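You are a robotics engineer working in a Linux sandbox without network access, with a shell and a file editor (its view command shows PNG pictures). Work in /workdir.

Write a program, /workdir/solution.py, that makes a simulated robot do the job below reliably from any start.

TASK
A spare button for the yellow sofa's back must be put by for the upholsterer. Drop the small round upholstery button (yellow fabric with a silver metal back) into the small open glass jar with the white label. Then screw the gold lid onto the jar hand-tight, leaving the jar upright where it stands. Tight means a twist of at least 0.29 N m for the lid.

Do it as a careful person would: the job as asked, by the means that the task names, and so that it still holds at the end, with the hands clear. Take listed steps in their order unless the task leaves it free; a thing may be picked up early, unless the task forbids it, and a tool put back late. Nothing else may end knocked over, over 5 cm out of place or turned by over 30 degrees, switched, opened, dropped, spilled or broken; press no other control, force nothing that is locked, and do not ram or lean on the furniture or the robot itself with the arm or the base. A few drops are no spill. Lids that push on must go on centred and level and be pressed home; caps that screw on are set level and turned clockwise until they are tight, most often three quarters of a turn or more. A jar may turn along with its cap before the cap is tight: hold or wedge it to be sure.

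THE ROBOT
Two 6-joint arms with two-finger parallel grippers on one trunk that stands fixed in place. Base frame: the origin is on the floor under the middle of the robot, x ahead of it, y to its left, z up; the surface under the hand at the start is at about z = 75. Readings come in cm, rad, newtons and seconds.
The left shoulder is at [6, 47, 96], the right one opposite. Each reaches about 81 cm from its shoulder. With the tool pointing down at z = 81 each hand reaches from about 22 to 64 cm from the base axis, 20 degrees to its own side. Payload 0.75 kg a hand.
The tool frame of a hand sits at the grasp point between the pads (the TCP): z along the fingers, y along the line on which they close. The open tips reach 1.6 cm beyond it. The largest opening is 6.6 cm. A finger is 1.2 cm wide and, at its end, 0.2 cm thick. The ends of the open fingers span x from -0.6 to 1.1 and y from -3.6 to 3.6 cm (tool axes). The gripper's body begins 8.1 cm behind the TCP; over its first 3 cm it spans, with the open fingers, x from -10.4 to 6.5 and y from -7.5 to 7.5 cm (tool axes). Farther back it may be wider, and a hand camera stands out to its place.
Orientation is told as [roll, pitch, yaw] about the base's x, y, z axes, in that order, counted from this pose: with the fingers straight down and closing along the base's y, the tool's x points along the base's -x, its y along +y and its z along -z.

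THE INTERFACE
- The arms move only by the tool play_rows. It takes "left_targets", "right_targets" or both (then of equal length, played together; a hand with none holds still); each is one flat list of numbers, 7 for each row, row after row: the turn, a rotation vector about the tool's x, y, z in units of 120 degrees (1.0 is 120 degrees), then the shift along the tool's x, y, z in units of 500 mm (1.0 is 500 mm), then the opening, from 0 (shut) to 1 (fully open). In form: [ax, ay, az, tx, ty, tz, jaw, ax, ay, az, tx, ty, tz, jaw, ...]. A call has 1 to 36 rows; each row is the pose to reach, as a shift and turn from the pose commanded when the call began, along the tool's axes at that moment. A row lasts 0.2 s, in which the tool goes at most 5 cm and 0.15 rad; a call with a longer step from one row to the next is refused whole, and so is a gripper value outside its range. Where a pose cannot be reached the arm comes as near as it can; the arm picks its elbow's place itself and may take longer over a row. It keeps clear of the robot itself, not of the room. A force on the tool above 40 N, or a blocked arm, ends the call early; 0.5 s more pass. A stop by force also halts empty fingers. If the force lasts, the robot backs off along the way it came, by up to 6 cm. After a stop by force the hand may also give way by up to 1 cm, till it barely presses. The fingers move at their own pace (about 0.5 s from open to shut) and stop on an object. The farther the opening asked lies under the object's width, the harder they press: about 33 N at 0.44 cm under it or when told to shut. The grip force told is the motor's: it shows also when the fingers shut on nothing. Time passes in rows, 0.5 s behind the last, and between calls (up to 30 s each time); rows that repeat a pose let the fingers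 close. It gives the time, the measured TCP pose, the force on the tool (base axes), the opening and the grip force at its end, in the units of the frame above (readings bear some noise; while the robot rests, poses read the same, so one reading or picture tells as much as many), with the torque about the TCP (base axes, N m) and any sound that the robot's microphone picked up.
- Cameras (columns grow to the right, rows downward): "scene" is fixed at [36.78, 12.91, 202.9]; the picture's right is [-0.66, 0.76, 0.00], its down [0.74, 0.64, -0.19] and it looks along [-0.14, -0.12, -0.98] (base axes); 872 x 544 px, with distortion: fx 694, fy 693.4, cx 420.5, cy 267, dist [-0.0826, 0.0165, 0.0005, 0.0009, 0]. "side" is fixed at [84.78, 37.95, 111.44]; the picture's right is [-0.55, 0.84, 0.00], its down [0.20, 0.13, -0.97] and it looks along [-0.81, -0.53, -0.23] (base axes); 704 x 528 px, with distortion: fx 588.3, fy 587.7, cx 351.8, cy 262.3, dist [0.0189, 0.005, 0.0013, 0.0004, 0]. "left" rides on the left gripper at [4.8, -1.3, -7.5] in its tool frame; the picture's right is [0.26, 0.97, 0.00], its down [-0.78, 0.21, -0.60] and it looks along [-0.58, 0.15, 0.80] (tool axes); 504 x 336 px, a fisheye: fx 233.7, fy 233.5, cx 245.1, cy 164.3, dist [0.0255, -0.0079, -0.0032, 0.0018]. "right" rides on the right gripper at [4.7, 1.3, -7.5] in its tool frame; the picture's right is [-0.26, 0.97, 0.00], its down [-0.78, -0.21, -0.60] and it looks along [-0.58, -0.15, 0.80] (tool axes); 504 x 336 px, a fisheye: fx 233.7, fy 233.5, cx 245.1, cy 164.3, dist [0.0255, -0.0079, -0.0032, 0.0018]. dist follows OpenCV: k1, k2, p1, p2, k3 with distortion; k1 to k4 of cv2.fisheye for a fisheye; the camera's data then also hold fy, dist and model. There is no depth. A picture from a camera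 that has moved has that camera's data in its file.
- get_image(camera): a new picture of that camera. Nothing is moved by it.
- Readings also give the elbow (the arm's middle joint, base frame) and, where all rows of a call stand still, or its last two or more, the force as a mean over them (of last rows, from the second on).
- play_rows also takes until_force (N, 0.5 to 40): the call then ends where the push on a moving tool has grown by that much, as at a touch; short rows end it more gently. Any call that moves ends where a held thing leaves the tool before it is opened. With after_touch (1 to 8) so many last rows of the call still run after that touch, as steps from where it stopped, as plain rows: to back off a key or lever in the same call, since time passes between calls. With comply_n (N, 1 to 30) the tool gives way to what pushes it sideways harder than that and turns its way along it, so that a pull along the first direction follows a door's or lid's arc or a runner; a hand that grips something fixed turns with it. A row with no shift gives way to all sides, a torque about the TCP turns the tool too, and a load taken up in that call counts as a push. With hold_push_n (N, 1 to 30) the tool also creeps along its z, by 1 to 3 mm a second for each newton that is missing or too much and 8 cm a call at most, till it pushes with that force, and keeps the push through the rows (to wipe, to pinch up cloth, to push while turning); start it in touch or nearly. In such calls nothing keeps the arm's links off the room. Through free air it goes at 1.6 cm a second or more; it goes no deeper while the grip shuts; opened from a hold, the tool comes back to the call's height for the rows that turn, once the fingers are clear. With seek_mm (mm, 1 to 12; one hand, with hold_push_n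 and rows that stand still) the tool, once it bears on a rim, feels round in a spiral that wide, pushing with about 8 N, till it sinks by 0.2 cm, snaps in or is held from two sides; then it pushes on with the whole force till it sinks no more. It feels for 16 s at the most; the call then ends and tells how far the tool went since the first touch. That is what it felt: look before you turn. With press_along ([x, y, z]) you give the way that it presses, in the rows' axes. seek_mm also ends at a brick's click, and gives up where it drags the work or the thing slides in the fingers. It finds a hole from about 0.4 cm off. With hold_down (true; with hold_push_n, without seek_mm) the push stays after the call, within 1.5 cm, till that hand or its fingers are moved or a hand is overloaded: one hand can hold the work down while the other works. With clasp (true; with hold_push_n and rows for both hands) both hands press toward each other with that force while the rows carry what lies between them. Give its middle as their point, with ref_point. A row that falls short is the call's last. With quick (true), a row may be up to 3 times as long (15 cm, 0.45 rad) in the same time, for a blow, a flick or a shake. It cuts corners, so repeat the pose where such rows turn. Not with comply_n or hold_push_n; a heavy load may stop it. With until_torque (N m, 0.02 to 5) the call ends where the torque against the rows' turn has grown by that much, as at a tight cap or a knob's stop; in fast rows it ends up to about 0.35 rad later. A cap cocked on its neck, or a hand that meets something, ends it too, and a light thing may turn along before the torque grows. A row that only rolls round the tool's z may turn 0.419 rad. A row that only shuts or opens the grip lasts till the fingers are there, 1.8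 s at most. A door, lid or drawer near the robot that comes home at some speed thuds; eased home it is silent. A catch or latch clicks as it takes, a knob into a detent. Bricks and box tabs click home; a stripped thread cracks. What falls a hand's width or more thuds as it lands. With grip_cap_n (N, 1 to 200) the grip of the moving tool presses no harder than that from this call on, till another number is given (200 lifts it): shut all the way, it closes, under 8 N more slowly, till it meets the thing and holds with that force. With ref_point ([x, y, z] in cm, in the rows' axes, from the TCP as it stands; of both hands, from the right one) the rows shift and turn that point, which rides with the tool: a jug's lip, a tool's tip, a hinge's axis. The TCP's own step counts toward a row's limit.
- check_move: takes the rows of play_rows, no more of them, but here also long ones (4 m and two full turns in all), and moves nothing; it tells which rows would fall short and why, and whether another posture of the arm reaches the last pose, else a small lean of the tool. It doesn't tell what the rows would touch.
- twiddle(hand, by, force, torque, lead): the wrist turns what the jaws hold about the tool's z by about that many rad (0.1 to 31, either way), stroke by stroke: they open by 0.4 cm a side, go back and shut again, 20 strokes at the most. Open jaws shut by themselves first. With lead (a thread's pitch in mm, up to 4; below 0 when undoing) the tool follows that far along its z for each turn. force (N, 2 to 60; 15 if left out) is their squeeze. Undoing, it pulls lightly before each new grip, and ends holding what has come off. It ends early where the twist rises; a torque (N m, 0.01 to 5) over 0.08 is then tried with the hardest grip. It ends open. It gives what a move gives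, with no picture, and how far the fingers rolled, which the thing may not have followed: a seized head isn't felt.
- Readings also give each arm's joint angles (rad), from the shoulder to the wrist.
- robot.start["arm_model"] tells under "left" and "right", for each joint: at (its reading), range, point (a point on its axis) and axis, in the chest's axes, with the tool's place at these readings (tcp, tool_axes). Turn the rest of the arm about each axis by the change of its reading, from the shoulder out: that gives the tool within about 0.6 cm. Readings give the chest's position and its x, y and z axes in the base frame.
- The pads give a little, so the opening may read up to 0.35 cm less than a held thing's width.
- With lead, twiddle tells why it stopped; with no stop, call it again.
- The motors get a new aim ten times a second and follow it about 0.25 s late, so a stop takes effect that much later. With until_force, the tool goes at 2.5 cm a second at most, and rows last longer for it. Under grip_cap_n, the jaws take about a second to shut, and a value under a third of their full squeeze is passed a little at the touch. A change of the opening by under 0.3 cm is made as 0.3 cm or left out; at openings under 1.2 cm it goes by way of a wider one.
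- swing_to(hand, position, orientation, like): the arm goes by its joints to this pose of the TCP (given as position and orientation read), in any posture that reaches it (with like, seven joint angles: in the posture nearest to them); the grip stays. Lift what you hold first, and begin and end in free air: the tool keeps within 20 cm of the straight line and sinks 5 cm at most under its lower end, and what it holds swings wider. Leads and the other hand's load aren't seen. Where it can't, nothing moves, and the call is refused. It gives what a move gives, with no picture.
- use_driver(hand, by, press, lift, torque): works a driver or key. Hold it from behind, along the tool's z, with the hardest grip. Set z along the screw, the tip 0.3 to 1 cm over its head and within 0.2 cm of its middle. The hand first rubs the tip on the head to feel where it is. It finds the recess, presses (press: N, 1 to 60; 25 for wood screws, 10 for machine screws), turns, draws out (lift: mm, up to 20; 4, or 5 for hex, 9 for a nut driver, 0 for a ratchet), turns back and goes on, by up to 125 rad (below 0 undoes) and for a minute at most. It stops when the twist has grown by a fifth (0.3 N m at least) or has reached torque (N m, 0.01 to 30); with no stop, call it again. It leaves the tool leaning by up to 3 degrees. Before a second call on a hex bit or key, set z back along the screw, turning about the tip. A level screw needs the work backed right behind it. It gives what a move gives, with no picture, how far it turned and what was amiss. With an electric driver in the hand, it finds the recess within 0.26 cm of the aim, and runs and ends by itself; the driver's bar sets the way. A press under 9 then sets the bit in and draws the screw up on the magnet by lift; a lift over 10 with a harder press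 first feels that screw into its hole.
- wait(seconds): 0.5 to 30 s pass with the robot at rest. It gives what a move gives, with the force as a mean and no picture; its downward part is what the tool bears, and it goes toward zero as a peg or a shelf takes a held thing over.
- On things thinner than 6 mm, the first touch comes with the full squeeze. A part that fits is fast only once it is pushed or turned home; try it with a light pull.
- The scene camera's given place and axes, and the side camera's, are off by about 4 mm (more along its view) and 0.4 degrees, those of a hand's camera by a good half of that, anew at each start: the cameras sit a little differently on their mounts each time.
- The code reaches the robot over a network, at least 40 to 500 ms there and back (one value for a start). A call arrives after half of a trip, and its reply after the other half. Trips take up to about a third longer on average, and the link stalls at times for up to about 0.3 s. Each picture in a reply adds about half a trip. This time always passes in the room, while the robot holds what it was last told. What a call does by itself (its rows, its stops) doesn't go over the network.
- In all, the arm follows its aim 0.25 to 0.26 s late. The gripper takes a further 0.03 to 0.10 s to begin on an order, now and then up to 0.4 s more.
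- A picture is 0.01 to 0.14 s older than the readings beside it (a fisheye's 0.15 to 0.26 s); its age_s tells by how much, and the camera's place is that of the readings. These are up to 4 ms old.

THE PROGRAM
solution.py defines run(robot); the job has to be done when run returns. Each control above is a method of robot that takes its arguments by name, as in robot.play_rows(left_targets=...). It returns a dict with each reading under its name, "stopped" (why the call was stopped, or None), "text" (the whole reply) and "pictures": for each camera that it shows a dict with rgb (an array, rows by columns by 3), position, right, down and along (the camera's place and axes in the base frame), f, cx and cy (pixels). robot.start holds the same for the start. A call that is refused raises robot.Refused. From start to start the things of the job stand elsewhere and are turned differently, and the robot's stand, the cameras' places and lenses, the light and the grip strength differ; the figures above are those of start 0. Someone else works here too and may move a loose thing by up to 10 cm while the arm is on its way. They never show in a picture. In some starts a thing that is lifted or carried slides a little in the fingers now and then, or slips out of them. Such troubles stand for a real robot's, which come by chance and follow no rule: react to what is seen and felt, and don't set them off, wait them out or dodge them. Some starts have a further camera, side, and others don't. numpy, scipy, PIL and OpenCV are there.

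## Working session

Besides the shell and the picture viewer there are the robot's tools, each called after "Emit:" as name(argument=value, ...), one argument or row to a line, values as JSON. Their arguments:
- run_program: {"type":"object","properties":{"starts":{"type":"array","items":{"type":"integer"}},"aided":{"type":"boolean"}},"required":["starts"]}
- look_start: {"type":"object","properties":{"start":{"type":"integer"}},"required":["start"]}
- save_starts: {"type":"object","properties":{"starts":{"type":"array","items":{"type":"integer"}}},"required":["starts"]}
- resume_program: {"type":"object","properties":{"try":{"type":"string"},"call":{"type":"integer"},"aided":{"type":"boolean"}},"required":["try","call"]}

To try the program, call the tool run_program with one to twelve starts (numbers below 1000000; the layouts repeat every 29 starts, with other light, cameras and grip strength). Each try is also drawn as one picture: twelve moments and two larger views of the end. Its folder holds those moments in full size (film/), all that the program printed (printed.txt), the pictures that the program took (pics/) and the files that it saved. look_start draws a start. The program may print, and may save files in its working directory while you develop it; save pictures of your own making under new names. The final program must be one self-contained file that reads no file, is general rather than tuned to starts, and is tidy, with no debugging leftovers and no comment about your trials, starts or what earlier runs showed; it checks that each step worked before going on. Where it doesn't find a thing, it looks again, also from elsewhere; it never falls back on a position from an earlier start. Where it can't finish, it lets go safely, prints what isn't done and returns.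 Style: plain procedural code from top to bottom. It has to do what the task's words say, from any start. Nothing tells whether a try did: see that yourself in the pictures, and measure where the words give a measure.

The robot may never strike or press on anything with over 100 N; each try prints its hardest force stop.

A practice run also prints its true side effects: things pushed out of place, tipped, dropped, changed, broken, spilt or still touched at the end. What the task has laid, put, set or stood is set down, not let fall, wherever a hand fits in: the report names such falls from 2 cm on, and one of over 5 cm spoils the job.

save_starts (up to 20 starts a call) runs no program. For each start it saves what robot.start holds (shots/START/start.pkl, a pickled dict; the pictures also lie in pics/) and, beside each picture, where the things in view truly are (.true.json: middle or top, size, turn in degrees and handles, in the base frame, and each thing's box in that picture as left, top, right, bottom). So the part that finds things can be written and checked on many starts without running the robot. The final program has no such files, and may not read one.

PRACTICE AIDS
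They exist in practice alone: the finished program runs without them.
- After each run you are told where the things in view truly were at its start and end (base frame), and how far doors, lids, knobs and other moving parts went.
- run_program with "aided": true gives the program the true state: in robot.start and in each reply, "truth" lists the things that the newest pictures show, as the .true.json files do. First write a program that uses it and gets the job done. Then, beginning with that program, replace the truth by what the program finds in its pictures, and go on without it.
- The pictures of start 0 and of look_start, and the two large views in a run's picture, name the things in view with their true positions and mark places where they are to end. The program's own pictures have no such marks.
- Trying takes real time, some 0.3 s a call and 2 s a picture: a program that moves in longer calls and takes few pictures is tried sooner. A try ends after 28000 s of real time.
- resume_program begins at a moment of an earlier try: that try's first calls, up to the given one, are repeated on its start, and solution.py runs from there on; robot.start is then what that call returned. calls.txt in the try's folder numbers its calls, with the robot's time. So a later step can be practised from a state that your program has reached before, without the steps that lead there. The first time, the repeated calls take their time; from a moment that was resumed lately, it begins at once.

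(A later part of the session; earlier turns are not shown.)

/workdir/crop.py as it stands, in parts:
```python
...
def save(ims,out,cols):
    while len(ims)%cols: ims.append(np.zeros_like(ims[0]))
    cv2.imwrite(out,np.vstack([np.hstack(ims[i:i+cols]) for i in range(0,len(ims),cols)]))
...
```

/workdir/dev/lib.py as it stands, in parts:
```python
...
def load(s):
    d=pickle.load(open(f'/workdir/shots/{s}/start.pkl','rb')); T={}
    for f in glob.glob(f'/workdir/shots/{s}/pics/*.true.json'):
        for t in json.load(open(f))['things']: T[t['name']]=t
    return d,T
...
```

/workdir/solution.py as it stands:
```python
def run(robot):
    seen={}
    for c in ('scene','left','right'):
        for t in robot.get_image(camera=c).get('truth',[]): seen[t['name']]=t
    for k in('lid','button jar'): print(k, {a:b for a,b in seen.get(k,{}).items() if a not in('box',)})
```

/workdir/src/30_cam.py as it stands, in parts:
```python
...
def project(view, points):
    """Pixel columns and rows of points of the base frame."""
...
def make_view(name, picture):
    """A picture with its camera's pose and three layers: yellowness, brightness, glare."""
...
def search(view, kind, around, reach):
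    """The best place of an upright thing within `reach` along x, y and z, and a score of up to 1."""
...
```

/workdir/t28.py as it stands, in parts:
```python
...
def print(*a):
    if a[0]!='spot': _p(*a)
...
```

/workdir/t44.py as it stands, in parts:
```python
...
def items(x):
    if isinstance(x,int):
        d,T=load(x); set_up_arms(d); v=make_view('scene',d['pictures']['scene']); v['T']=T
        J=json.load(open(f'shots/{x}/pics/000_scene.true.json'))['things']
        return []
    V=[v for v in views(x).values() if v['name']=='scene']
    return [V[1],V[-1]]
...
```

Emit:
resume_program(
  try="045_start81",
  call=110,
  aided=true,
)

```text
start 81: the program ran to its end; ended at 167 s after 3 calls; force stops 0; side effects: button jar is still touched; button jar/cap is still touched; picture: runs/052_start81/film.png
truly, at the start (base frame, cm): upholstery button middle [47.6, 14.8, 75.8], turned 134.0 degrees; button jar middle [41.0, 2.5, 79.6], turned -24.0 degrees; lid middle [35.0, -17.0, 75.7], turned -90.0 degrees; fabric swatch middle [59.6, 7.9, 75.1], its own corners [[53.4, 14.7, 75.2], [52.8, 1.8, 75.1], [65.7, 1.1, 75.1], [66.3, 14.0, 75.1]], 100% lying open; spare sofa leg middle [60.0, -11.0, 87.9], turned -86.0 degrees; fabric swatch middle [59.6, 23.9, 75.1], its own corners [[52.9, 30.3, 75.1], [53.3, 17.4, 75.1], [66.2, 17.6, 75.1], [65.8, 30.5, 75.1]], 100% lying open
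truly, at the end (base frame, cm): upholstery button middle [40.8, 2.5, 76.3], turned 114.0 degrees; button jar middle [41.0, 2.4, 79.7], turned -24.0 degrees; lid middle [41.0, 2.5, 84.2], turned 9.0 degrees; fabric swatch middle [59.6, 7.9, 75.1], its own corners [[53.4, 14.7, 75.2], [52.8, 1.8, 75.1], [65.7, 1.1, 75.1], [66.3, 14.0, 75.1]], 100% lying open; spare sofa leg middle [60.0, -11.0, 87.9], turned -86.0 degrees; spare corner block middle [60.0, -11.0, 76.9], turned -86.0 degrees; fabric swatch middle [59.6, 23.9, 75.1], its own corners [[52.9, 30.3, 75.1], [53.3, 17.4, 75.1], [66.2, 17.6, 75.1], [65.8, 30.5, 75.1]], 100% lying open; scrubbing brush middle [74.0, 25.3, 79.2], turned -94.0 degrees; fabric swatch middle [59.6, 39.9, 75.1], its own corners [[53.6, 47.0, 75.1], [52.6, 34.0, 75.1], [65.5, 32.9, 75.1], [66.5, 45.8, 75.2]], 100% lying open; dial middle [85.0, 13.0, 79.8], turned to 0.0 degrees (shut 0.0, open 355.0); kitchen timer middle [85.0, 13.0, 76.7], turned -90.0 degrees
truly, parts that move: sticky lint roll turns from 0 (shut) to 360 (open) degrees: -0 at the start, -0 to -0 on the way, -0 at the end; dial turns from 0 (shut) to 355 (open) degrees: 0 at the start, 0 to 0 on the way, 0 at the end
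lid {'name': 'lid', 'centre': [41.0, 2.5, 84.2], 'size': [5.8, 5.7, 1.5], 'yaw': 9.0, 'tilt': 1, 'foot_top_z': [83.4, 85.1]}
button jar {'name': 'button jar', 'centre': [41.0, 2.4, 79.7], 'size': [6.8, 6.8, 9.3], 'yaw': -24.0, 'tilt': 1, 'foot_top_z': [75.0, 84.4]}
```

Emit:
resume_program(
  try="045_start81",
  call=216,
  aided=true,
)

```text
start 81: the program ran to its end; ended at 309 s after 3 calls; force stops 0; side effects: none; picture: runs/053_start81/film.png
truly, at the start (base frame, cm): upholstery button middle [47.6, 14.8, 75.8], turned 134.0 degrees; button jar middle [41.0, 2.5, 79.6], turned -24.0 degrees; lid middle [35.0, -17.0, 75.7], turned -90.0 degrees; fabric swatch middle [59.6, 7.9, 75.1], its own corners [[53.4, 14.7, 75.2], [52.8, 1.8, 75.1], [65.7, 1.1, 75.1], [66.3, 14.0, 75.1]], 100% lying open; spare sofa leg middle [60.0, -11.0, 87.9], turned -86.0 degrees; fabric swatch middle [59.6, 23.9, 75.1], its own corners [[52.9, 30.3, 75.1], [53.3, 17.4, 75.1], [66.2, 17.6, 75.1], [65.8, 30.5, 75.1]], 100% lying open
truly, at the end (base frame, cm): upholstery button middle [40.5, 1.9, 76.2], turned 102.0 degrees; button jar middle [40.7, 1.7, 79.6], turned -36.0 degrees; lid middle [40.7, 1.7, 83.9], turned 87.0 degrees; fabric swatch middle [59.6, 7.9, 75.1], its own corners [[53.4, 14.7, 75.2], [52.8, 1.8, 75.1], [65.7, 1.1, 75.1], [66.3, 14.0, 75.1]], 100% lying open; spare sofa leg middle [60.0, -11.0, 87.9], turned -86.0 degrees; fabric swatch middle [59.6, 23.9, 75.1], its own corners [[52.9, 30.3, 75.1], [53.3, 17.4, 75.1], [66.2, 17.6, 75.1], [65.8, 30.5, 75.1]], 100% lying open; spare corner block middle [60.0, -11.0, 76.9], turned -86.0 degrees; scrubbing brush middle [74.0, 25.3, 79.2], turned -94.0 degrees; fabric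 swatch middle [59.6, 39.9, 75.1], its own corners [[53.6, 47.0, 75.1], [52.6, 34.0, 75.1], [65.5, 32.9, 75.1], [66.5, 45.8, 75.2]], 100% lying open; dial middle [85.0, 13.0, 79.8], turned to 0.0 degrees (shut 0.0, open 355.0); kitchen timer middle [85.0, 13.0, 76.7], turned -90.0 degrees
truly, parts that move: dial turns from 0 (shut) to 355 (open) degrees: 0 at the start, 0 to 0 on the way, 0 at the end
lid {'name': 'lid', 'centre': [40.7, 1.7, 83.9], 'size': [5.8, 5.7, 1.5], 'yaw': 87.0, 'tilt': 0, 'foot_top_z': [83.1, 84.6]}
button jar {'name': 'button jar', 'centre': [40.7, 1.7, 79.6], 'size': [6.8, 6.8, 9.3], 'yaw': -36.0, 'tilt': 0, 'foot_top_z': [75.0, 84.3]}
```

Emit:
resume_program(
  try="045_start85",
  call=95,
  aided=true,
)

```text
start 85: the program ran to its end; ended at 136 s after 3 calls; force stops 0; side effects: button jar is still touched; button jar/cap is still touched; picture: runs/054_start85/film.png
truly, at the start (base frame, cm): upholstery button middle [22.8, 1.4, 75.8], turned -135.0 degrees; button jar middle [42.8, 0.0, 79.6], turned 179.0 degrees; lid middle [30.0, -17.0, 75.7], turned -90.0 degrees; spare sofa leg middle [55.0, -11.0, 87.9], turned -86.0 degrees; fabric swatch middle [54.6, 7.9, 75.1], its own corners [[48.4, 14.7, 75.2], [47.8, 1.8, 75.1], [60.7, 1.1, 75.1], [61.3, 14.1, 75.1]], 100% lying open; spare corner block middle [55.0, -11.0, 76.9], turned -86.0 degrees; fabric swatch middle [54.6, 23.9, 75.1], its own corners [[47.9, 30.3, 75.1], [48.3, 17.4, 75.1], [61.2, 17.6, 75.1], [60.8, 30.5, 75.1]], 100% lying open
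truly, at the end (base frame, cm): upholstery button middle [42.2, 0.3, 76.3], turned -13.0 degrees; button jar middle [42.6, -0.2, 79.7], turned 177.0 degrees; lid middle [42.6, -0.2, 84.2], turned -120.0 degrees; fabric swatch middle [54.6, 7.9, 75.1], its own corners [[48.4, 14.7, 75.2], [47.8, 1.8, 75.1], [60.7, 1.1, 75.1], [61.3, 14.1, 75.1]], 100% lying open; spare sofa leg middle [55.0, -11.0, 87.9], turned -86.0 degrees; spare corner block middle [55.0, -11.0, 76.9], turned -86.0 degrees; fabric swatch middle [54.6, 23.9, 75.1], its own corners [[47.9, 30.3, 75.1], [48.3, 17.4, 75.1], [61.2, 17.6, 75.1], [60.8, 30.5, 75.1]], 100% lying open; scrubbing brush middle [69.0, 25.3, 79.2], turned -94.0 degrees; dial middle [80.0, 13.0, 79.8], turned to 0.0 degrees (shut 0.0, open 355.0); kitchen timer middle [80.0, 13.0, 76.7], turned -90.0 degrees; fabric swatch middle [54.6, 39.9, 75.1], its own corners [[48.6, 47.0, 75.1], [47.6, 34.0, 75.1], [60.5, 32.9, 75.1], [61.5, 45.8, 75.2]], 100% lying open; pressing board middle [57.8, -38.0, 75.7], turned -90.0 degrees; armrest cover middle [58.0, -38.4, 76.5], its own corners [[45.6, -22.7, 76.5], [45.7, -52.1, 76.5], [68.4, -53.1, 76.9], [68.4, -23.9, 76.6]], 100% lying open; tall glass middle [86.0, -9.0, 83.8], turned -90.0 degrees
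truly, parts that move: sticky lint roll turns from 0 (shut) to 360 (open) degrees: -0 at the start, -0 to -0 on the way, -0 at the end; dial turns from 0 (shut) to 355 (open) degrees: 0 at the start, 0 to 0 on the way, 0 at the end
lid {'name': 'lid', 'centre': [42.6, -0.2, 84.2], 'size': [5.8, 5.7, 1.5], 'yaw': -120.0, 'tilt': 1, 'foot_top_z': [83.4, 85.0]}
button jar {'name': 'button jar', 'centre': [42.6, -0.2, 79.7], 'size': [6.8, 6.8, 9.3], 'yaw': 177.0, 'tilt': 0, 'foot_top_z': [75.0, 84.3]}
```

Emit:
resume_program(
  try="045_start85",
  call=198,
  aided=true,
)

```text
start 85: the program ran to its end; ended at 267 s after 3 calls; force stops 0; side effects: none; picture: runs/055_start85/film.png
truly, at the start (base frame, cm): upholstery button middle [22.8, 1.4, 75.8], turned -135.0 degrees; button jar middle [42.8, 0.0, 79.6], turned 179.0 degrees; lid middle [30.0, -17.0, 75.7], turned -90.0 degrees; spare sofa leg middle [55.0, -11.0, 87.9], turned -86.0 degrees; fabric swatch middle [54.6, 7.9, 75.1], its own corners [[48.4, 14.7, 75.2], [47.8, 1.8, 75.1], [60.7, 1.1, 75.1], [61.3, 14.1, 75.1]], 100% lying open; spare corner block middle [55.0, -11.0, 76.9], turned -86.0 degrees; fabric swatch middle [54.6, 23.9, 75.1], its own corners [[47.9, 30.3, 75.1], [48.3, 17.4, 75.1], [61.2, 17.6, 75.1], [60.8, 30.5, 75.1]], 100% lying open
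truly, at the end (base frame, cm): upholstery button middle [42.3, 0.4, 76.2], turned -15.0 degrees; button jar middle [42.6, -0.1, 79.6], turned 175.0 degrees; lid middle [42.6, -0.1, 83.9], turned -32.0 degrees; fabric swatch middle [54.6, 7.9, 75.1], its own corners [[48.4, 14.7, 75.2], [47.8, 1.8, 75.1], [60.7, 1.1, 75.1], [61.3, 14.1, 75.1]], 100% lying open; spare sofa leg middle [55.0, -11.0, 87.9], turned -86.0 degrees; spare corner block middle [55.0, -11.0, 76.9], turned -86.0 degrees; fabric swatch middle [54.6, 23.9, 75.1], its own corners [[47.9, 30.3, 75.1], [48.3, 17.4, 75.1], [61.2, 17.6, 75.1], [60.8, 30.5, 75.1]], 100% lying open; scrubbing brush middle [69.0, 25.3, 79.2], turned -94.0 degrees; dial middle [80.0, 13.0, 79.8], turned to 0.0 degrees (shut 0.0, open 355.0); fabric swatch middle [54.6, 39.9, 75.1], its own corners [[48.6, 47.0, 75.1], [47.6, 34.0, 75.1], [60.5, 32.9, 75.1], [61.5, 45.8, 75.2]], 100% lying open; kitchen timer middle [80.0, 13.0, 76.7], turned -90.0 degrees; pressing board middle [57.8, -38.0, 75.7], turned -90.0 degrees; armrest cover middle [58.0, -38.4, 76.5], its own corners [[45.6, -22.7, 76.5], [45.7, -52.1, 76.5], [68.4, -53.1, 76.9], [68.4, -23.9, 76.6]], 100% lying open; tall glass middle [86.0, -9.0, 83.8], turned -90.0 degrees; sponge middle [83.0, 28.0, 76.6]
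truly, parts that move: dial turns from 0 (shut) to 355 (open) degrees: 0 at the start, 0 to 0 on the way, 0 at the end
lid {'name': 'lid', 'centre': [42.6, -0.1, 83.9], 'size': [5.8, 5.7, 1.5], 'yaw': -32.0, 'tilt': 0, 'foot_top_z': [83.1, 84.6]}
button jar {'name': 'button jar', 'centre': [42.6, -0.1, 79.6], 'size': [6.8, 6.8, 9.3], 'yaw': 175.0, 'tilt': 0, 'foot_top_z': [75.0, 84.3]}
```

Emit:
resume_program(
  try="045_start74",
  call=125,
  aided=true,
)

```text
start 74: the program ran to its end; ended at 176 s after 3 calls; force stops 0; side effects: button jar is still touched; button jar/cap is still touched; picture: runs/056_start74/film.png
truly, at the start (base frame, cm): upholstery button middle [37.7, 26.0, 75.8], turned -96.0 degrees; button jar middle [41.3, 8.6, 79.6], turned 37.0 degrees; lid middle [30.0, -7.0, 75.7], turned -90.0 degrees; spare sofa leg middle [55.0, -1.0, 87.9], turned -86.0 degrees; spare corner block middle [55.0, -1.0, 76.9], turned -86.0 degrees; armrest cover middle [58.0, -28.4, 76.5], its own corners [[45.6, -12.7, 76.5], [45.7, -42.1, 76.5], [68.4, -43.1, 76.9], [68.4, -13.9, 76.6]], 100% lying open; pressing board middle [57.8, -28.0, 75.7], turned -90.0 degrees; fabric swatch middle [54.6, 17.9, 75.1], its own corners [[48.4, 24.8, 75.2], [47.8, 11.8, 75.1], [60.7, 11.1, 75.1], [61.3, 24.1, 75.1]], 100% lying open
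truly, at the end (base frame, cm): upholstery button middle [41.4, 8.1, 76.3], turned -164.0 degrees; button jar middle [41.3, 8.3, 79.7], turned 41.0 degrees; lid middle [41.3, 8.3, 84.2], turned -106.0 degrees; fabric swatch middle [54.6, 17.9, 75.1], its own corners [[48.4, 24.8, 75.2], [47.8, 11.8, 75.1], [60.7, 11.1, 75.1], [61.3, 24.1, 75.1]], 100% lying open; spare sofa leg middle [55.0, -1.0, 87.9], turned -86.0 degrees; spare corner block middle [55.0, -1.0, 76.9], turned -86.0 degrees; fabric swatch middle [54.6, 33.9, 75.1], its own corners [[47.9, 40.3, 75.1], [48.3, 27.4, 75.1], [61.2, 27.6, 75.1], [60.8, 40.5, 75.1]], 100% lying open; scrubbing brush middle [69.0, 35.3, 79.2], turned -94.0 degrees; dial middle [80.0, 23.0, 79.8], turned to 0.0 degrees (shut 0.0, open 355.0); kitchen timer middle [80.0, 23.0, 76.7], turned -90.0 degrees; pressing board middle [57.8, -28.0, 75.7], turned -90.0 degrees; armrest cover middle [58.0, -28.4, 76.5], its own corners [[45.6, -12.7, 76.5], [45.7, -42.1, 76.5], [68.4, -43.1, 76.9], [68.4, -13.9, 76.6]], 100% lying open; fabric swatch middle [54.6, 49.9, 75.1], its own corners [[48.6, 57.0, 75.1], [47.6, 44.1, 75.1], [60.5, 42.9, 75.1], [61.5, 55.8, 75.2]], 100% lying open; tall glass middle [86.0, 1.0, 83.8], turned -90.0 degrees
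truly, parts that move: iron heat dial turns from 0 (shut) to 270 (open) degrees: 0 at the start, 0 to 0 on the way, 0 at the end; dial turns from 0 (shut) to 355 (open) degrees: 0 at the start, 0 to 0 on the way, 0 at the end; sticky lint roll turns from 0 (shut) to 360 (open) degrees: -0 at the start, -0 to -0 on the way, -0 at the end
lid {'name': 'lid', 'centre': [41.3, 8.3, 84.2], 'size': [5.8, 5.7, 1.5], 'yaw': -106.0, 'tilt': 0, 'foot_top_z': [83.4, 85.0]}
button jar {'name': 'button jar', 'centre': [41.3, 8.3, 79.7], 'size': [6.8, 6.8, 9.3], 'yaw': 41.0, 'tilt': 0, 'foot_top_z': [75.0, 84.3]}
```

Emit:
resume_program(
  try="045_start76",
  call=110,
  aided=true,
)

```text
start 76: the program ran to its end; ended at 171 s after 3 calls; force stops 0; side effects: button jar is still touched; button jar/cap is still touched; picture: runs/057_start76/film.png
truly, at the start (base frame, cm): upholstery button middle [46.1, 6.6, 75.8], turned -144.0 degrees; button jar middle [40.8, -5.1, 79.6], turned -124.0 degrees; lid middle [35.0, -17.0, 75.7], turned -90.0 degrees; spare sofa leg middle [60.0, -11.0, 87.9], turned -86.0 degrees; fabric swatch middle [59.6, 7.9, 75.1], its own corners [[53.4, 14.8, 75.2], [52.8, 1.8, 75.1], [65.7, 1.1, 75.1], [66.3, 14.1, 75.1]], 100% lying open
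truly, at the end (base frame, cm): upholstery button middle [40.8, -4.9, 76.3], turned -109.0 degrees; button jar middle [40.9, -5.2, 79.7], turned -123.0 degrees; lid middle [40.9, -5.2, 84.2], turned 4.0 degrees; spare sofa leg middle [60.0, -11.0, 87.9], turned -86.0 degrees; spare corner block middle [60.0, -11.0, 76.9], turned -86.0 degrees; fabric swatch middle [59.6, 7.9, 75.1], its own corners [[53.4, 14.8, 75.2], [52.8, 1.8, 75.1], [65.7, 1.1, 75.1], [66.3, 14.1, 75.1]], 100% lying open; fabric swatch middle [59.6, 23.9, 75.1], its own corners [[52.9, 30.3, 75.1], [53.3, 17.4, 75.1], [66.2, 17.6, 75.1], [65.8, 30.5, 75.1]], 100% lying open; pressing board middle [62.8, -38.0, 75.7], turned -90.0 degrees; armrest cover middle [63.0, -38.4, 76.5], its own corners [[50.6, -22.7, 76.5], [50.7, -52.1, 76.5], [73.4, -53.1, 76.9], [73.4, -23.9, 76.6]], 100% lying open; scrubbing brush middle [74.0, 25.3, 79.2], turned -94.0 degrees
truly, parts that move: dial turns from 0 (shut) to 355 (open) degrees: 0 at the start, 0 to 0 on the way, 0 at the end; sticky lint roll turns from 0 (shut) to 360 (open) degrees: -0 at the start, -0 to -0 on the way, -0 at the end
lid {'name': 'lid', 'centre': [40.9, -5.2, 84.2], 'size': [5.8, 5.7, 1.5], 'yaw': 4.0, 'tilt': 0, 'foot_top_z': [83.4, 85.0]}
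button jar {'name': 'button jar', 'centre': [40.9, -5.2, 79.7], 'size': [6.8, 6.8, 9.3], 'yaw': -123.0, 'tilt': 0, 'foot_top_z': [75.0, 84.3]}
```

Emit:
resume_program(
  try="045_start77",
  call=95,
  aided=true,
)

```text
start 77: the program ran to its end; ended at 130 s after 3 calls; force stops 0; side effects: button jar is still touched; button jar/cap is still touched; picture: runs/058_start77/film.png
truly, at the start (base frame, cm): upholstery button middle [36.5, -7.5, 75.8], turned -96.0 degrees; button jar middle [45.6, -12.4, 79.6], turned 90.0 degrees; lid middle [35.0, -17.0, 75.7], turned -90.0 degrees; spare sofa leg middle [60.0, -11.0, 87.9], turned -86.0 degrees; fabric swatch middle [59.6, 7.9, 75.1], its own corners [[53.4, 14.8, 75.2], [52.8, 1.8, 75.1], [65.7, 1.1, 75.1], [66.3, 14.1, 75.1]], 100% lying open; spare corner block middle [60.0, -11.0, 76.9], turned -86.0 degrees
truly, at the end (base frame, cm): upholstery button middle [45.8, -12.9, 76.3], turned -51.0 degrees; button jar middle [45.7, -12.8, 79.7], turned 97.0 degrees; lid middle [45.7, -12.8, 84.2], turned 9.0 degrees; spare sofa leg middle [60.0, -11.0, 87.9], turned -86.0 degrees; spare corner block middle [60.0, -11.0, 76.9], turned -86.0 degrees; fabric swatch middle [59.6, 7.9, 75.1], its own corners [[53.4, 14.8, 75.2], [52.8, 1.8, 75.1], [65.7, 1.1, 75.1], [66.3, 14.1, 75.1]], 100% lying open; pressing board middle [62.8, -38.0, 75.7], turned -90.0 degrees; armrest cover middle [63.0, -38.4, 76.5], its own corners [[50.6, -22.7, 76.5], [50.7, -52.1, 76.5], [73.4, -53.1, 76.9], [73.4, -23.9, 76.6]], 100% lying open; fabric swatch middle [59.6, 23.9, 75.1], its own corners [[52.9, 30.3, 75.1], [53.3, 17.4, 75.1], [66.2, 17.6, 75.1], [65.8, 30.5, 75.1]], 100% lying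 open
truly, parts that move: dial turns from 0 (shut) to 355 (open) degrees: 0 at the start, 0 to 0 on the way, 0 at the end
lid {'name': 'lid', 'centre': [45.7, -12.8, 84.2], 'size': [5.8, 5.7, 1.5], 'yaw': 9.0, 'tilt': 1, 'foot_top_z': [83.4, 85.0]}
button jar {'name': 'button jar', 'centre': [45.7, -12.8, 79.7], 'size': [6.8, 6.8, 9.3], 'yaw': 97.0, 'tilt': 1, 'foot_top_z': [75.0, 84.4]}
```

Emit:
resume_program(
  try="045_start79",
  call=95,
  aided=true,
)

```text
start 79: the program ran to its end; ended at 142 s after 3 calls; force stops 0; side effects: button jar is still touched; button jar/cap is still touched; picture: runs/059_start79/film.png
truly, at the start (base frame, cm): upholstery button middle [39.1, 12.8, 75.8], turned -18.0 degrees; button jar middle [38.6, -2.5, 79.6], turned 29.0 degrees; lid middle [35.0, -12.0, 75.7], turned -90.0 degrees; spare sofa leg middle [60.0, -6.0, 87.9], turned -86.0 degrees; spare corner block middle [60.0, -6.0, 76.9], turned -86.0 degrees; fabric swatch middle [59.6, 12.9, 75.1], its own corners [[53.4, 19.8, 75.2], [52.8, 6.8, 75.1], [65.7, 6.1, 75.1], [66.3, 19.1, 75.1]], 100% lying open; armrest cover middle [63.0, -33.4, 76.5], its own corners [[50.6, -17.7, 76.5], [50.7, -47.1, 76.5], [73.4, -48.1, 76.9], [73.4, -18.9, 76.6]], 100% lying open; pressing board middle [62.8, -33.0, 75.7], turned -90.0 degrees; fabric swatch middle [59.6, 28.9, 75.1], its own corners [[52.9, 35.3, 75.1], [53.3, 22.4, 75.1], [66.2, 22.6, 75.1], [65.8, 35.5, 75.1]], 100% lying open
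truly, at the end (base frame, cm): upholstery button middle [38.1, -2.4, 76.3], turned 19.0 degrees; button jar middle [38.5, -2.6, 79.7], turned 30.0 degrees; lid middle [38.5, -2.6, 84.2], turned -111.0 degrees; spare corner block middle [60.0, -6.0, 76.9], turned -86.0 degrees; spare sofa leg middle [60.0, -6.0, 87.9], turned -86.0 degrees; fabric swatch middle [59.6, 12.9, 75.1], its own corners [[53.4, 19.8, 75.2], [52.8, 6.8, 75.1], [65.7, 6.1, 75.1], [66.3, 19.1, 75.1]], 100% lying open; fabric swatch middle [59.6, 28.9, 75.1], its own corners [[52.9, 35.3, 75.1], [53.3, 22.4, 75.1], [66.2, 22.6, 75.1], [65.8, 35.5, 75.1]], 100% lying open; pressing board middle [62.8, -33.0, 75.7], turned -90.0 degrees; armrest cover middle [63.0, -33.4, 76.5], its own corners [[50.6, -17.7, 76.5], [50.7, -47.1, 76.5], [73.4, -48.1, 76.9], [73.4, -18.9, 76.6]], 100% lying open
lid {'name': 'lid', 'centre': [38.5, -2.6, 84.2], 'size': [5.8, 5.7, 1.5], 'yaw': -111.0, 'tilt': 1, 'foot_top_z': [83.4, 85.0]}
button jar {'name': 'button jar', 'centre': [38.5, -2.6, 79.7], 'size': [6.8, 6.8, 9.3], 'yaw': 30.0, 'tilt': 0, 'foot_top_z': [75.0, 84.3]}
```

Emit:
resume_program(
  try="045_start80",
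  call=100,
  aided=true,
)

```text
start 80: the program ran to its end; ended at 156 s after 3 calls; force stops 0; side effects: button jar is still touched; button jar/cap is still touched; picture: runs/060_start80/film.png
truly, at the start (base frame, cm): upholstery button middle [46.3, 5.3, 75.8], turned 36.0 degrees; button jar middle [46.0, -4.3, 79.6], turned -163.0 degrees; lid middle [35.0, -12.0, 75.7], turned -90.0 degrees; spare sofa leg middle [60.0, -6.0, 87.9], turned -86.0 degrees; fabric swatch middle [59.6, 12.9, 75.1], its own corners [[53.4, 19.7, 75.2], [52.8, 6.8, 75.1], [65.7, 6.1, 75.1], [66.3, 19.0, 75.1]], 100% lying open; spare corner block middle [60.0, -6.0, 76.9], turned -86.0 degrees; fabric swatch middle [59.6, 28.9, 75.1], its own corners [[52.9, 35.3, 75.1], [53.3, 22.4, 75.1], [66.2, 22.6, 75.1], [65.8, 35.5, 75.1]], 100% lying open
truly, at the end (base frame, cm): upholstery button middle [45.7, -4.4, 76.3], turned 59.0 degrees; button jar middle [45.9, -4.6, 79.7], turned -166.0 degrees; lid middle [45.9, -4.6, 84.2], turned 2.0 degrees; spare sofa leg middle [60.0, -6.0, 87.9], turned -86.0 degrees; spare corner block middle [60.0, -6.0, 76.9], turned -86.0 degrees; fabric swatch middle [59.6, 12.9, 75.1], its own corners [[53.4, 19.7, 75.2], [52.8, 6.8, 75.1], [65.7, 6.1, 75.1], [66.3, 19.0, 75.1]], 100% lying open; pressing board middle [62.8, -33.0, 75.7], turned -90.0 degrees; armrest cover middle [63.0, -33.4, 76.5], its own corners [[50.6, -17.7, 76.5], [50.7, -47.1, 76.5], [73.4, -48.1, 76.9], [73.4, -18.9, 76.6]], 100% lying open; fabric swatch middle [59.6, 28.9, 75.1], its own corners [[52.9, 35.3, 75.1], [53.3, 22.4, 75.1], [66.2, 22.6, 75.1], [65.8, 35.5, 75.1]], 100% lying open; scrubbing brush middle [74.0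, 30.3, 79.2], turned -94.0 degrees; kitchen timer middle [85.0, 18.0, 76.7], turned -90.0 degrees
truly, parts that move: dial turns from 0 (shut) to 355 (open) degrees: 0 at the start, 0 to 0 on the way, 0 at the end
lid {'name': 'lid', 'centre': [45.9, -4.6, 84.2], 'size': [5.8, 5.7, 1.5], 'yaw': 2.0, 'tilt': 1, 'foot_top_z': [83.4, 85.0]}
button jar {'name': 'button jar', 'centre': [45.9, -4.6, 79.7], 'size': [6.8, 6.8, 9.3], 'yaw': -166.0, 'tilt': 0, 'foot_top_z': [75.0, 84.3]}
```

Emit:
resume_program(
  try="045_start82",
  call=96,
  aided=true,
)

```text
start 82: the program ran to its end; ended at 144 s after 3 calls; force stops 0; side effects: button jar is still touched; button jar/cap is still touched; picture: runs/061_start82/film.png
truly, at the start (base frame, cm): upholstery button middle [29.6, 9.1, 75.8], turned 44.0 degrees; button jar middle [28.8, -3.3, 79.6], turned -125.0 degrees; lid middle [35.0, -17.0, 75.7], turned -90.0 degrees; spare sofa leg middle [60.0, -11.0, 87.9], turned -86.0 degrees
truly, at the end (base frame, cm): upholstery button middle [28.5, -3.6, 76.3], turned 70.0 degrees; button jar middle [28.8, -3.5, 79.7], turned -122.0 degrees; lid middle [28.7, -3.5, 84.2], turned -38.0 degrees; spare corner block middle [60.0, -11.0, 76.9], turned -86.0 degrees; fabric swatch middle [59.6, 7.9, 75.1], its own corners [[53.4, 14.8, 75.2], [52.8, 1.8, 75.1], [65.7, 1.1, 75.1], [66.3, 14.1, 75.1]], 100% lying open; spare sofa leg middle [60.0, -11.0, 87.9], turned -86.0 degrees; sewing drawer middle [47.0, 19.7, 63.7], slid to 0.0 (shut 0.0, open 32.0); fabric swatch middle [59.6, 23.9, 75.1], its own corners [[52.9, 30.3, 75.1], [53.3, 17.4, 75.1], [66.2, 17.6, 75.1], [65.8, 30.5, 75.1]], 100% lying open
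truly, parts that move: sewing drawer slides from 0 (shut) to 320 (open) mm: 0 at the start, 0 to 0 on the way, 0 at the end; linen drawer slides from 0 (shut) to 320 (open) mm: 0 at the start, 0 to 0 on the way, 0 at the end
lid {'name': 'lid', 'centre': [28.7, -3.5, 84.2], 'size': [5.8, 5.7, 1.5], 'yaw': -38.0, 'tilt': 1, 'foot_top_z': [83.4, 85.0]}
button jar {'name': 'button jar', 'centre': [28.8, -3.5, 79.7], 'size': [6.8, 6.8, 9.3], 'yaw': -122.0, 'tilt': 0, 'foot_top_z': [75.0, 84.3]}
```

Emit:
resume_program(
  try="045_start83",
  call=94,
  aided=true,
)

```text
start 83: the program ran to its end; ended at 129 s after 3 calls; force stops 0; side effects: button jar is still touched; button jar/cap is still touched; picture: runs/062_start83/film.png
truly, at the start (base frame, cm): upholstery button middle [34.4, 18.8, 75.8], turned 49.0 degrees; button jar middle [39.3, -1.3, 79.6], turned 64.0 degrees; lid middle [35.0, -12.0, 75.7], turned -90.0 degrees; spare sofa leg middle [60.0, -6.0, 87.9], turned -86.0 degrees; fabric swatch middle [59.6, 12.9, 75.1], its own corners [[53.4, 19.8, 75.2], [52.8, 6.8, 75.1], [65.7, 6.1, 75.1], [66.3, 19.1, 75.1]], 100% lying open; spare corner block middle [60.0, -6.0, 76.9], turned -86.0 degrees; fabric swatch middle [59.6, 28.9, 75.1], its own corners [[52.9, 35.3, 75.1], [53.3, 22.4, 75.1], [66.2, 22.6, 75.1], [65.8, 35.5, 75.1]], 100% lying open
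truly, at the end (base frame, cm): upholstery button middle [39.3, -1.0, 76.3], turned 102.0 degrees; button jar middle [39.3, -1.8, 79.7], turned 67.0 degrees; lid middle [39.3, -1.9, 84.2], turned -26.0 degrees; spare corner block middle [60.0, -6.0, 76.9], turned -86.0 degrees; spare sofa leg middle [60.0, -6.0, 87.9], turned -86.0 degrees; fabric swatch middle [59.6, 12.9, 75.1], its own corners [[53.4, 19.8, 75.2], [52.8, 6.8, 75.1], [65.7, 6.1, 75.1], [66.3, 19.1, 75.1]], 100% lying open; fabric swatch middle [59.6, 28.9, 75.1], its own corners [[52.9, 35.3, 75.1], [53.3, 22.4, 75.1], [66.2, 22.6, 75.1], [65.8, 35.5, 75.1]], 100% lying open; pressing board middle [62.8, -33.0, 75.7], turned -90.0 degrees; armrest cover middle [63.0, -33.4, 76.5], its own corners [[50.6, -17.7, 76.5], [50.7, -47.1, 76.5], [73.4, -48.1, 76.9], [73.4, -18.9, 76.6]], 100% lying open
truly, parts that move: dial turns from 0 (shut) to 355 (open) degrees: 0 at the start, 0 to 0 on the way, 0 at the end
lid {'name': 'lid', 'centre': [39.3, -1.9, 84.2], 'size': [5.8, 5.7, 1.5], 'yaw': -26.0, 'tilt': 1, 'foot_top_z': [83.4, 85.0]}
button jar {'name': 'button jar', 'centre': [39.3, -1.8, 79.7], 'size': [6.8, 6.8, 9.3], 'yaw': 67.0, 'tilt': 1, 'foot_top_z': [75.0, 84.4]}
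```

```bash
cd /workdir && cp final_045.py solution.py && cmp solution.py runs/045_start85/solution.py && echo same; python - <<'E'
d={74:(-106,41,-18,40),75:(-15,64,71,60),76:(4,-123,92,-125),77:(9,97,100,92),78:(0,-156,77,-169),79:(-111,30,-23,26),80:(2,-166,91,-167),81:(9,-24,87,-36),82:(-38,-122,53,-122),83:(-26,67,53,57),84:(-27,26,53,12),85:(-120,177,-32,175)}
for k,(a,b,c,e) in d.items(): print(k,((a-b)-(c-e))%360)
E
for s in 74 76 78 81; do echo $s; ls runs/045_start$s/pics | grep png | head -26 | tr '\n' ' '; echo; done
```

```text
same
74 271
75 270
76 270
77 264
78 270
79 268
80 270
81 270
82 269
83 271
84 266
85 270
74
000_left.png 000_right.png 000_scene.png 000_side.png 004_scene.png 005_scene.png 006_scene.png 010_left.png 012_left.png 016_left.png 021_scene.png 022_scene.png 023_scene.png 027_left.png 029_left.png 033_left.png 035_left.png 038_left.png 047_left.png 056_left.png 064_scene.png 065_scene.png 066_scene.png 070_left.png 072_left.png 076_left.png 
76
000_left.png 000_right.png 000_scene.png 000_side.png 004_scene.png 005_scene.png 006_scene.png 010_left.png 015_left.png 020_scene.png 021_scene.png 022_scene.png 026_left.png 031_left.png 033_left.png 043_left.png 052_left.png 061_scene.png 062_scene.png 063_scene.png 067_left.png 069_left.png 072_left.png 076_right.png 080_right.png 082_right.png 
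78
000_left.png 000_right.png 000_scene.png 000_side.png 004_scene.png 005_scene.png 006_scene.png 010_left.png 012_left.png 018_left.png 023_scene.png 024_scene.png 025_scene.png 029_left.png 031_left.png 037_left.png 039_left.png 041_left.png 050_left.png 060_left.png 069_scene.png 070_scene.png 071_scene.png 075_left.png 079_left.png 081_left.png 
81
000_left.png 000_right.png 000_scene.png 000_side.png 004_scene.png 005_scene.png 006_scene.png 010_left.png 012_left.png 016_left.png 018_left.png 023_scene.png 024_scene.png 025_scene.png 029_left.png 031_left.png 035_left.png 037_left.png 047_left.png 056_left.png 064_scene.png 065_scene.png 066_scene.png 070_left.png 072_left.png 075_left.png 
```

```bash
cd /workdir && python - <<'E'
import json,numpy as np,cv2
from PIL import Image
import solution as S
rows=[]
for s,a,b in((74,'006','023'),(76,'006','022'),(78,'006','025'),(81,'006','025')):
    r=[];P=[]
    for n in(a,b):
        f=f'runs/045_start{s}/pics/{n}_scene'
        p=json.load(open(f+'.json')); p['rgb']=np.array(Image.open(f+'.png').convert('RGB'))
        v=S.make_view('scene',p)
        pl,sc=S.search(v,'button',S.WORK_MIDDLE+S.HEIGHT['button']*S.UP,S.WORK_REACH); P.append(pl)
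        u,w=[int(x) for x in S.project(v,P[0])]
        im=cv2.copyMakeBorder(p['rgb'],100,100,100,100,cv2.BORDER_CONSTANT)[w+10:w+190,u+10:u+190]
        r.append(cv2.resize(im,(340,340),interpolation=cv2.INTER_CUBIC))
    print(s,np.round(P,1).tolist(),round(float(np.linalg.norm(P[0]-P[1])),1))
    rows.append(np.vstack(r))
Image.fromarray(np.hstack(rows)).save('moved45.png')
E
```

```text
74 [[37.8, 26.2, 75.5], [37.5, 33.8, 75.5]] 7.5
76 [[45.2, 6.5, 75.5], [42.5, 12.0, 75.5]] 6.1
78 [[33.5, 12.5, 75.5], [42.2, 7.2, 75.5]] 10.2
81 [[47.5, 15.0, 75.5], [47.2, 22.8, 75.5]] 7.8
```

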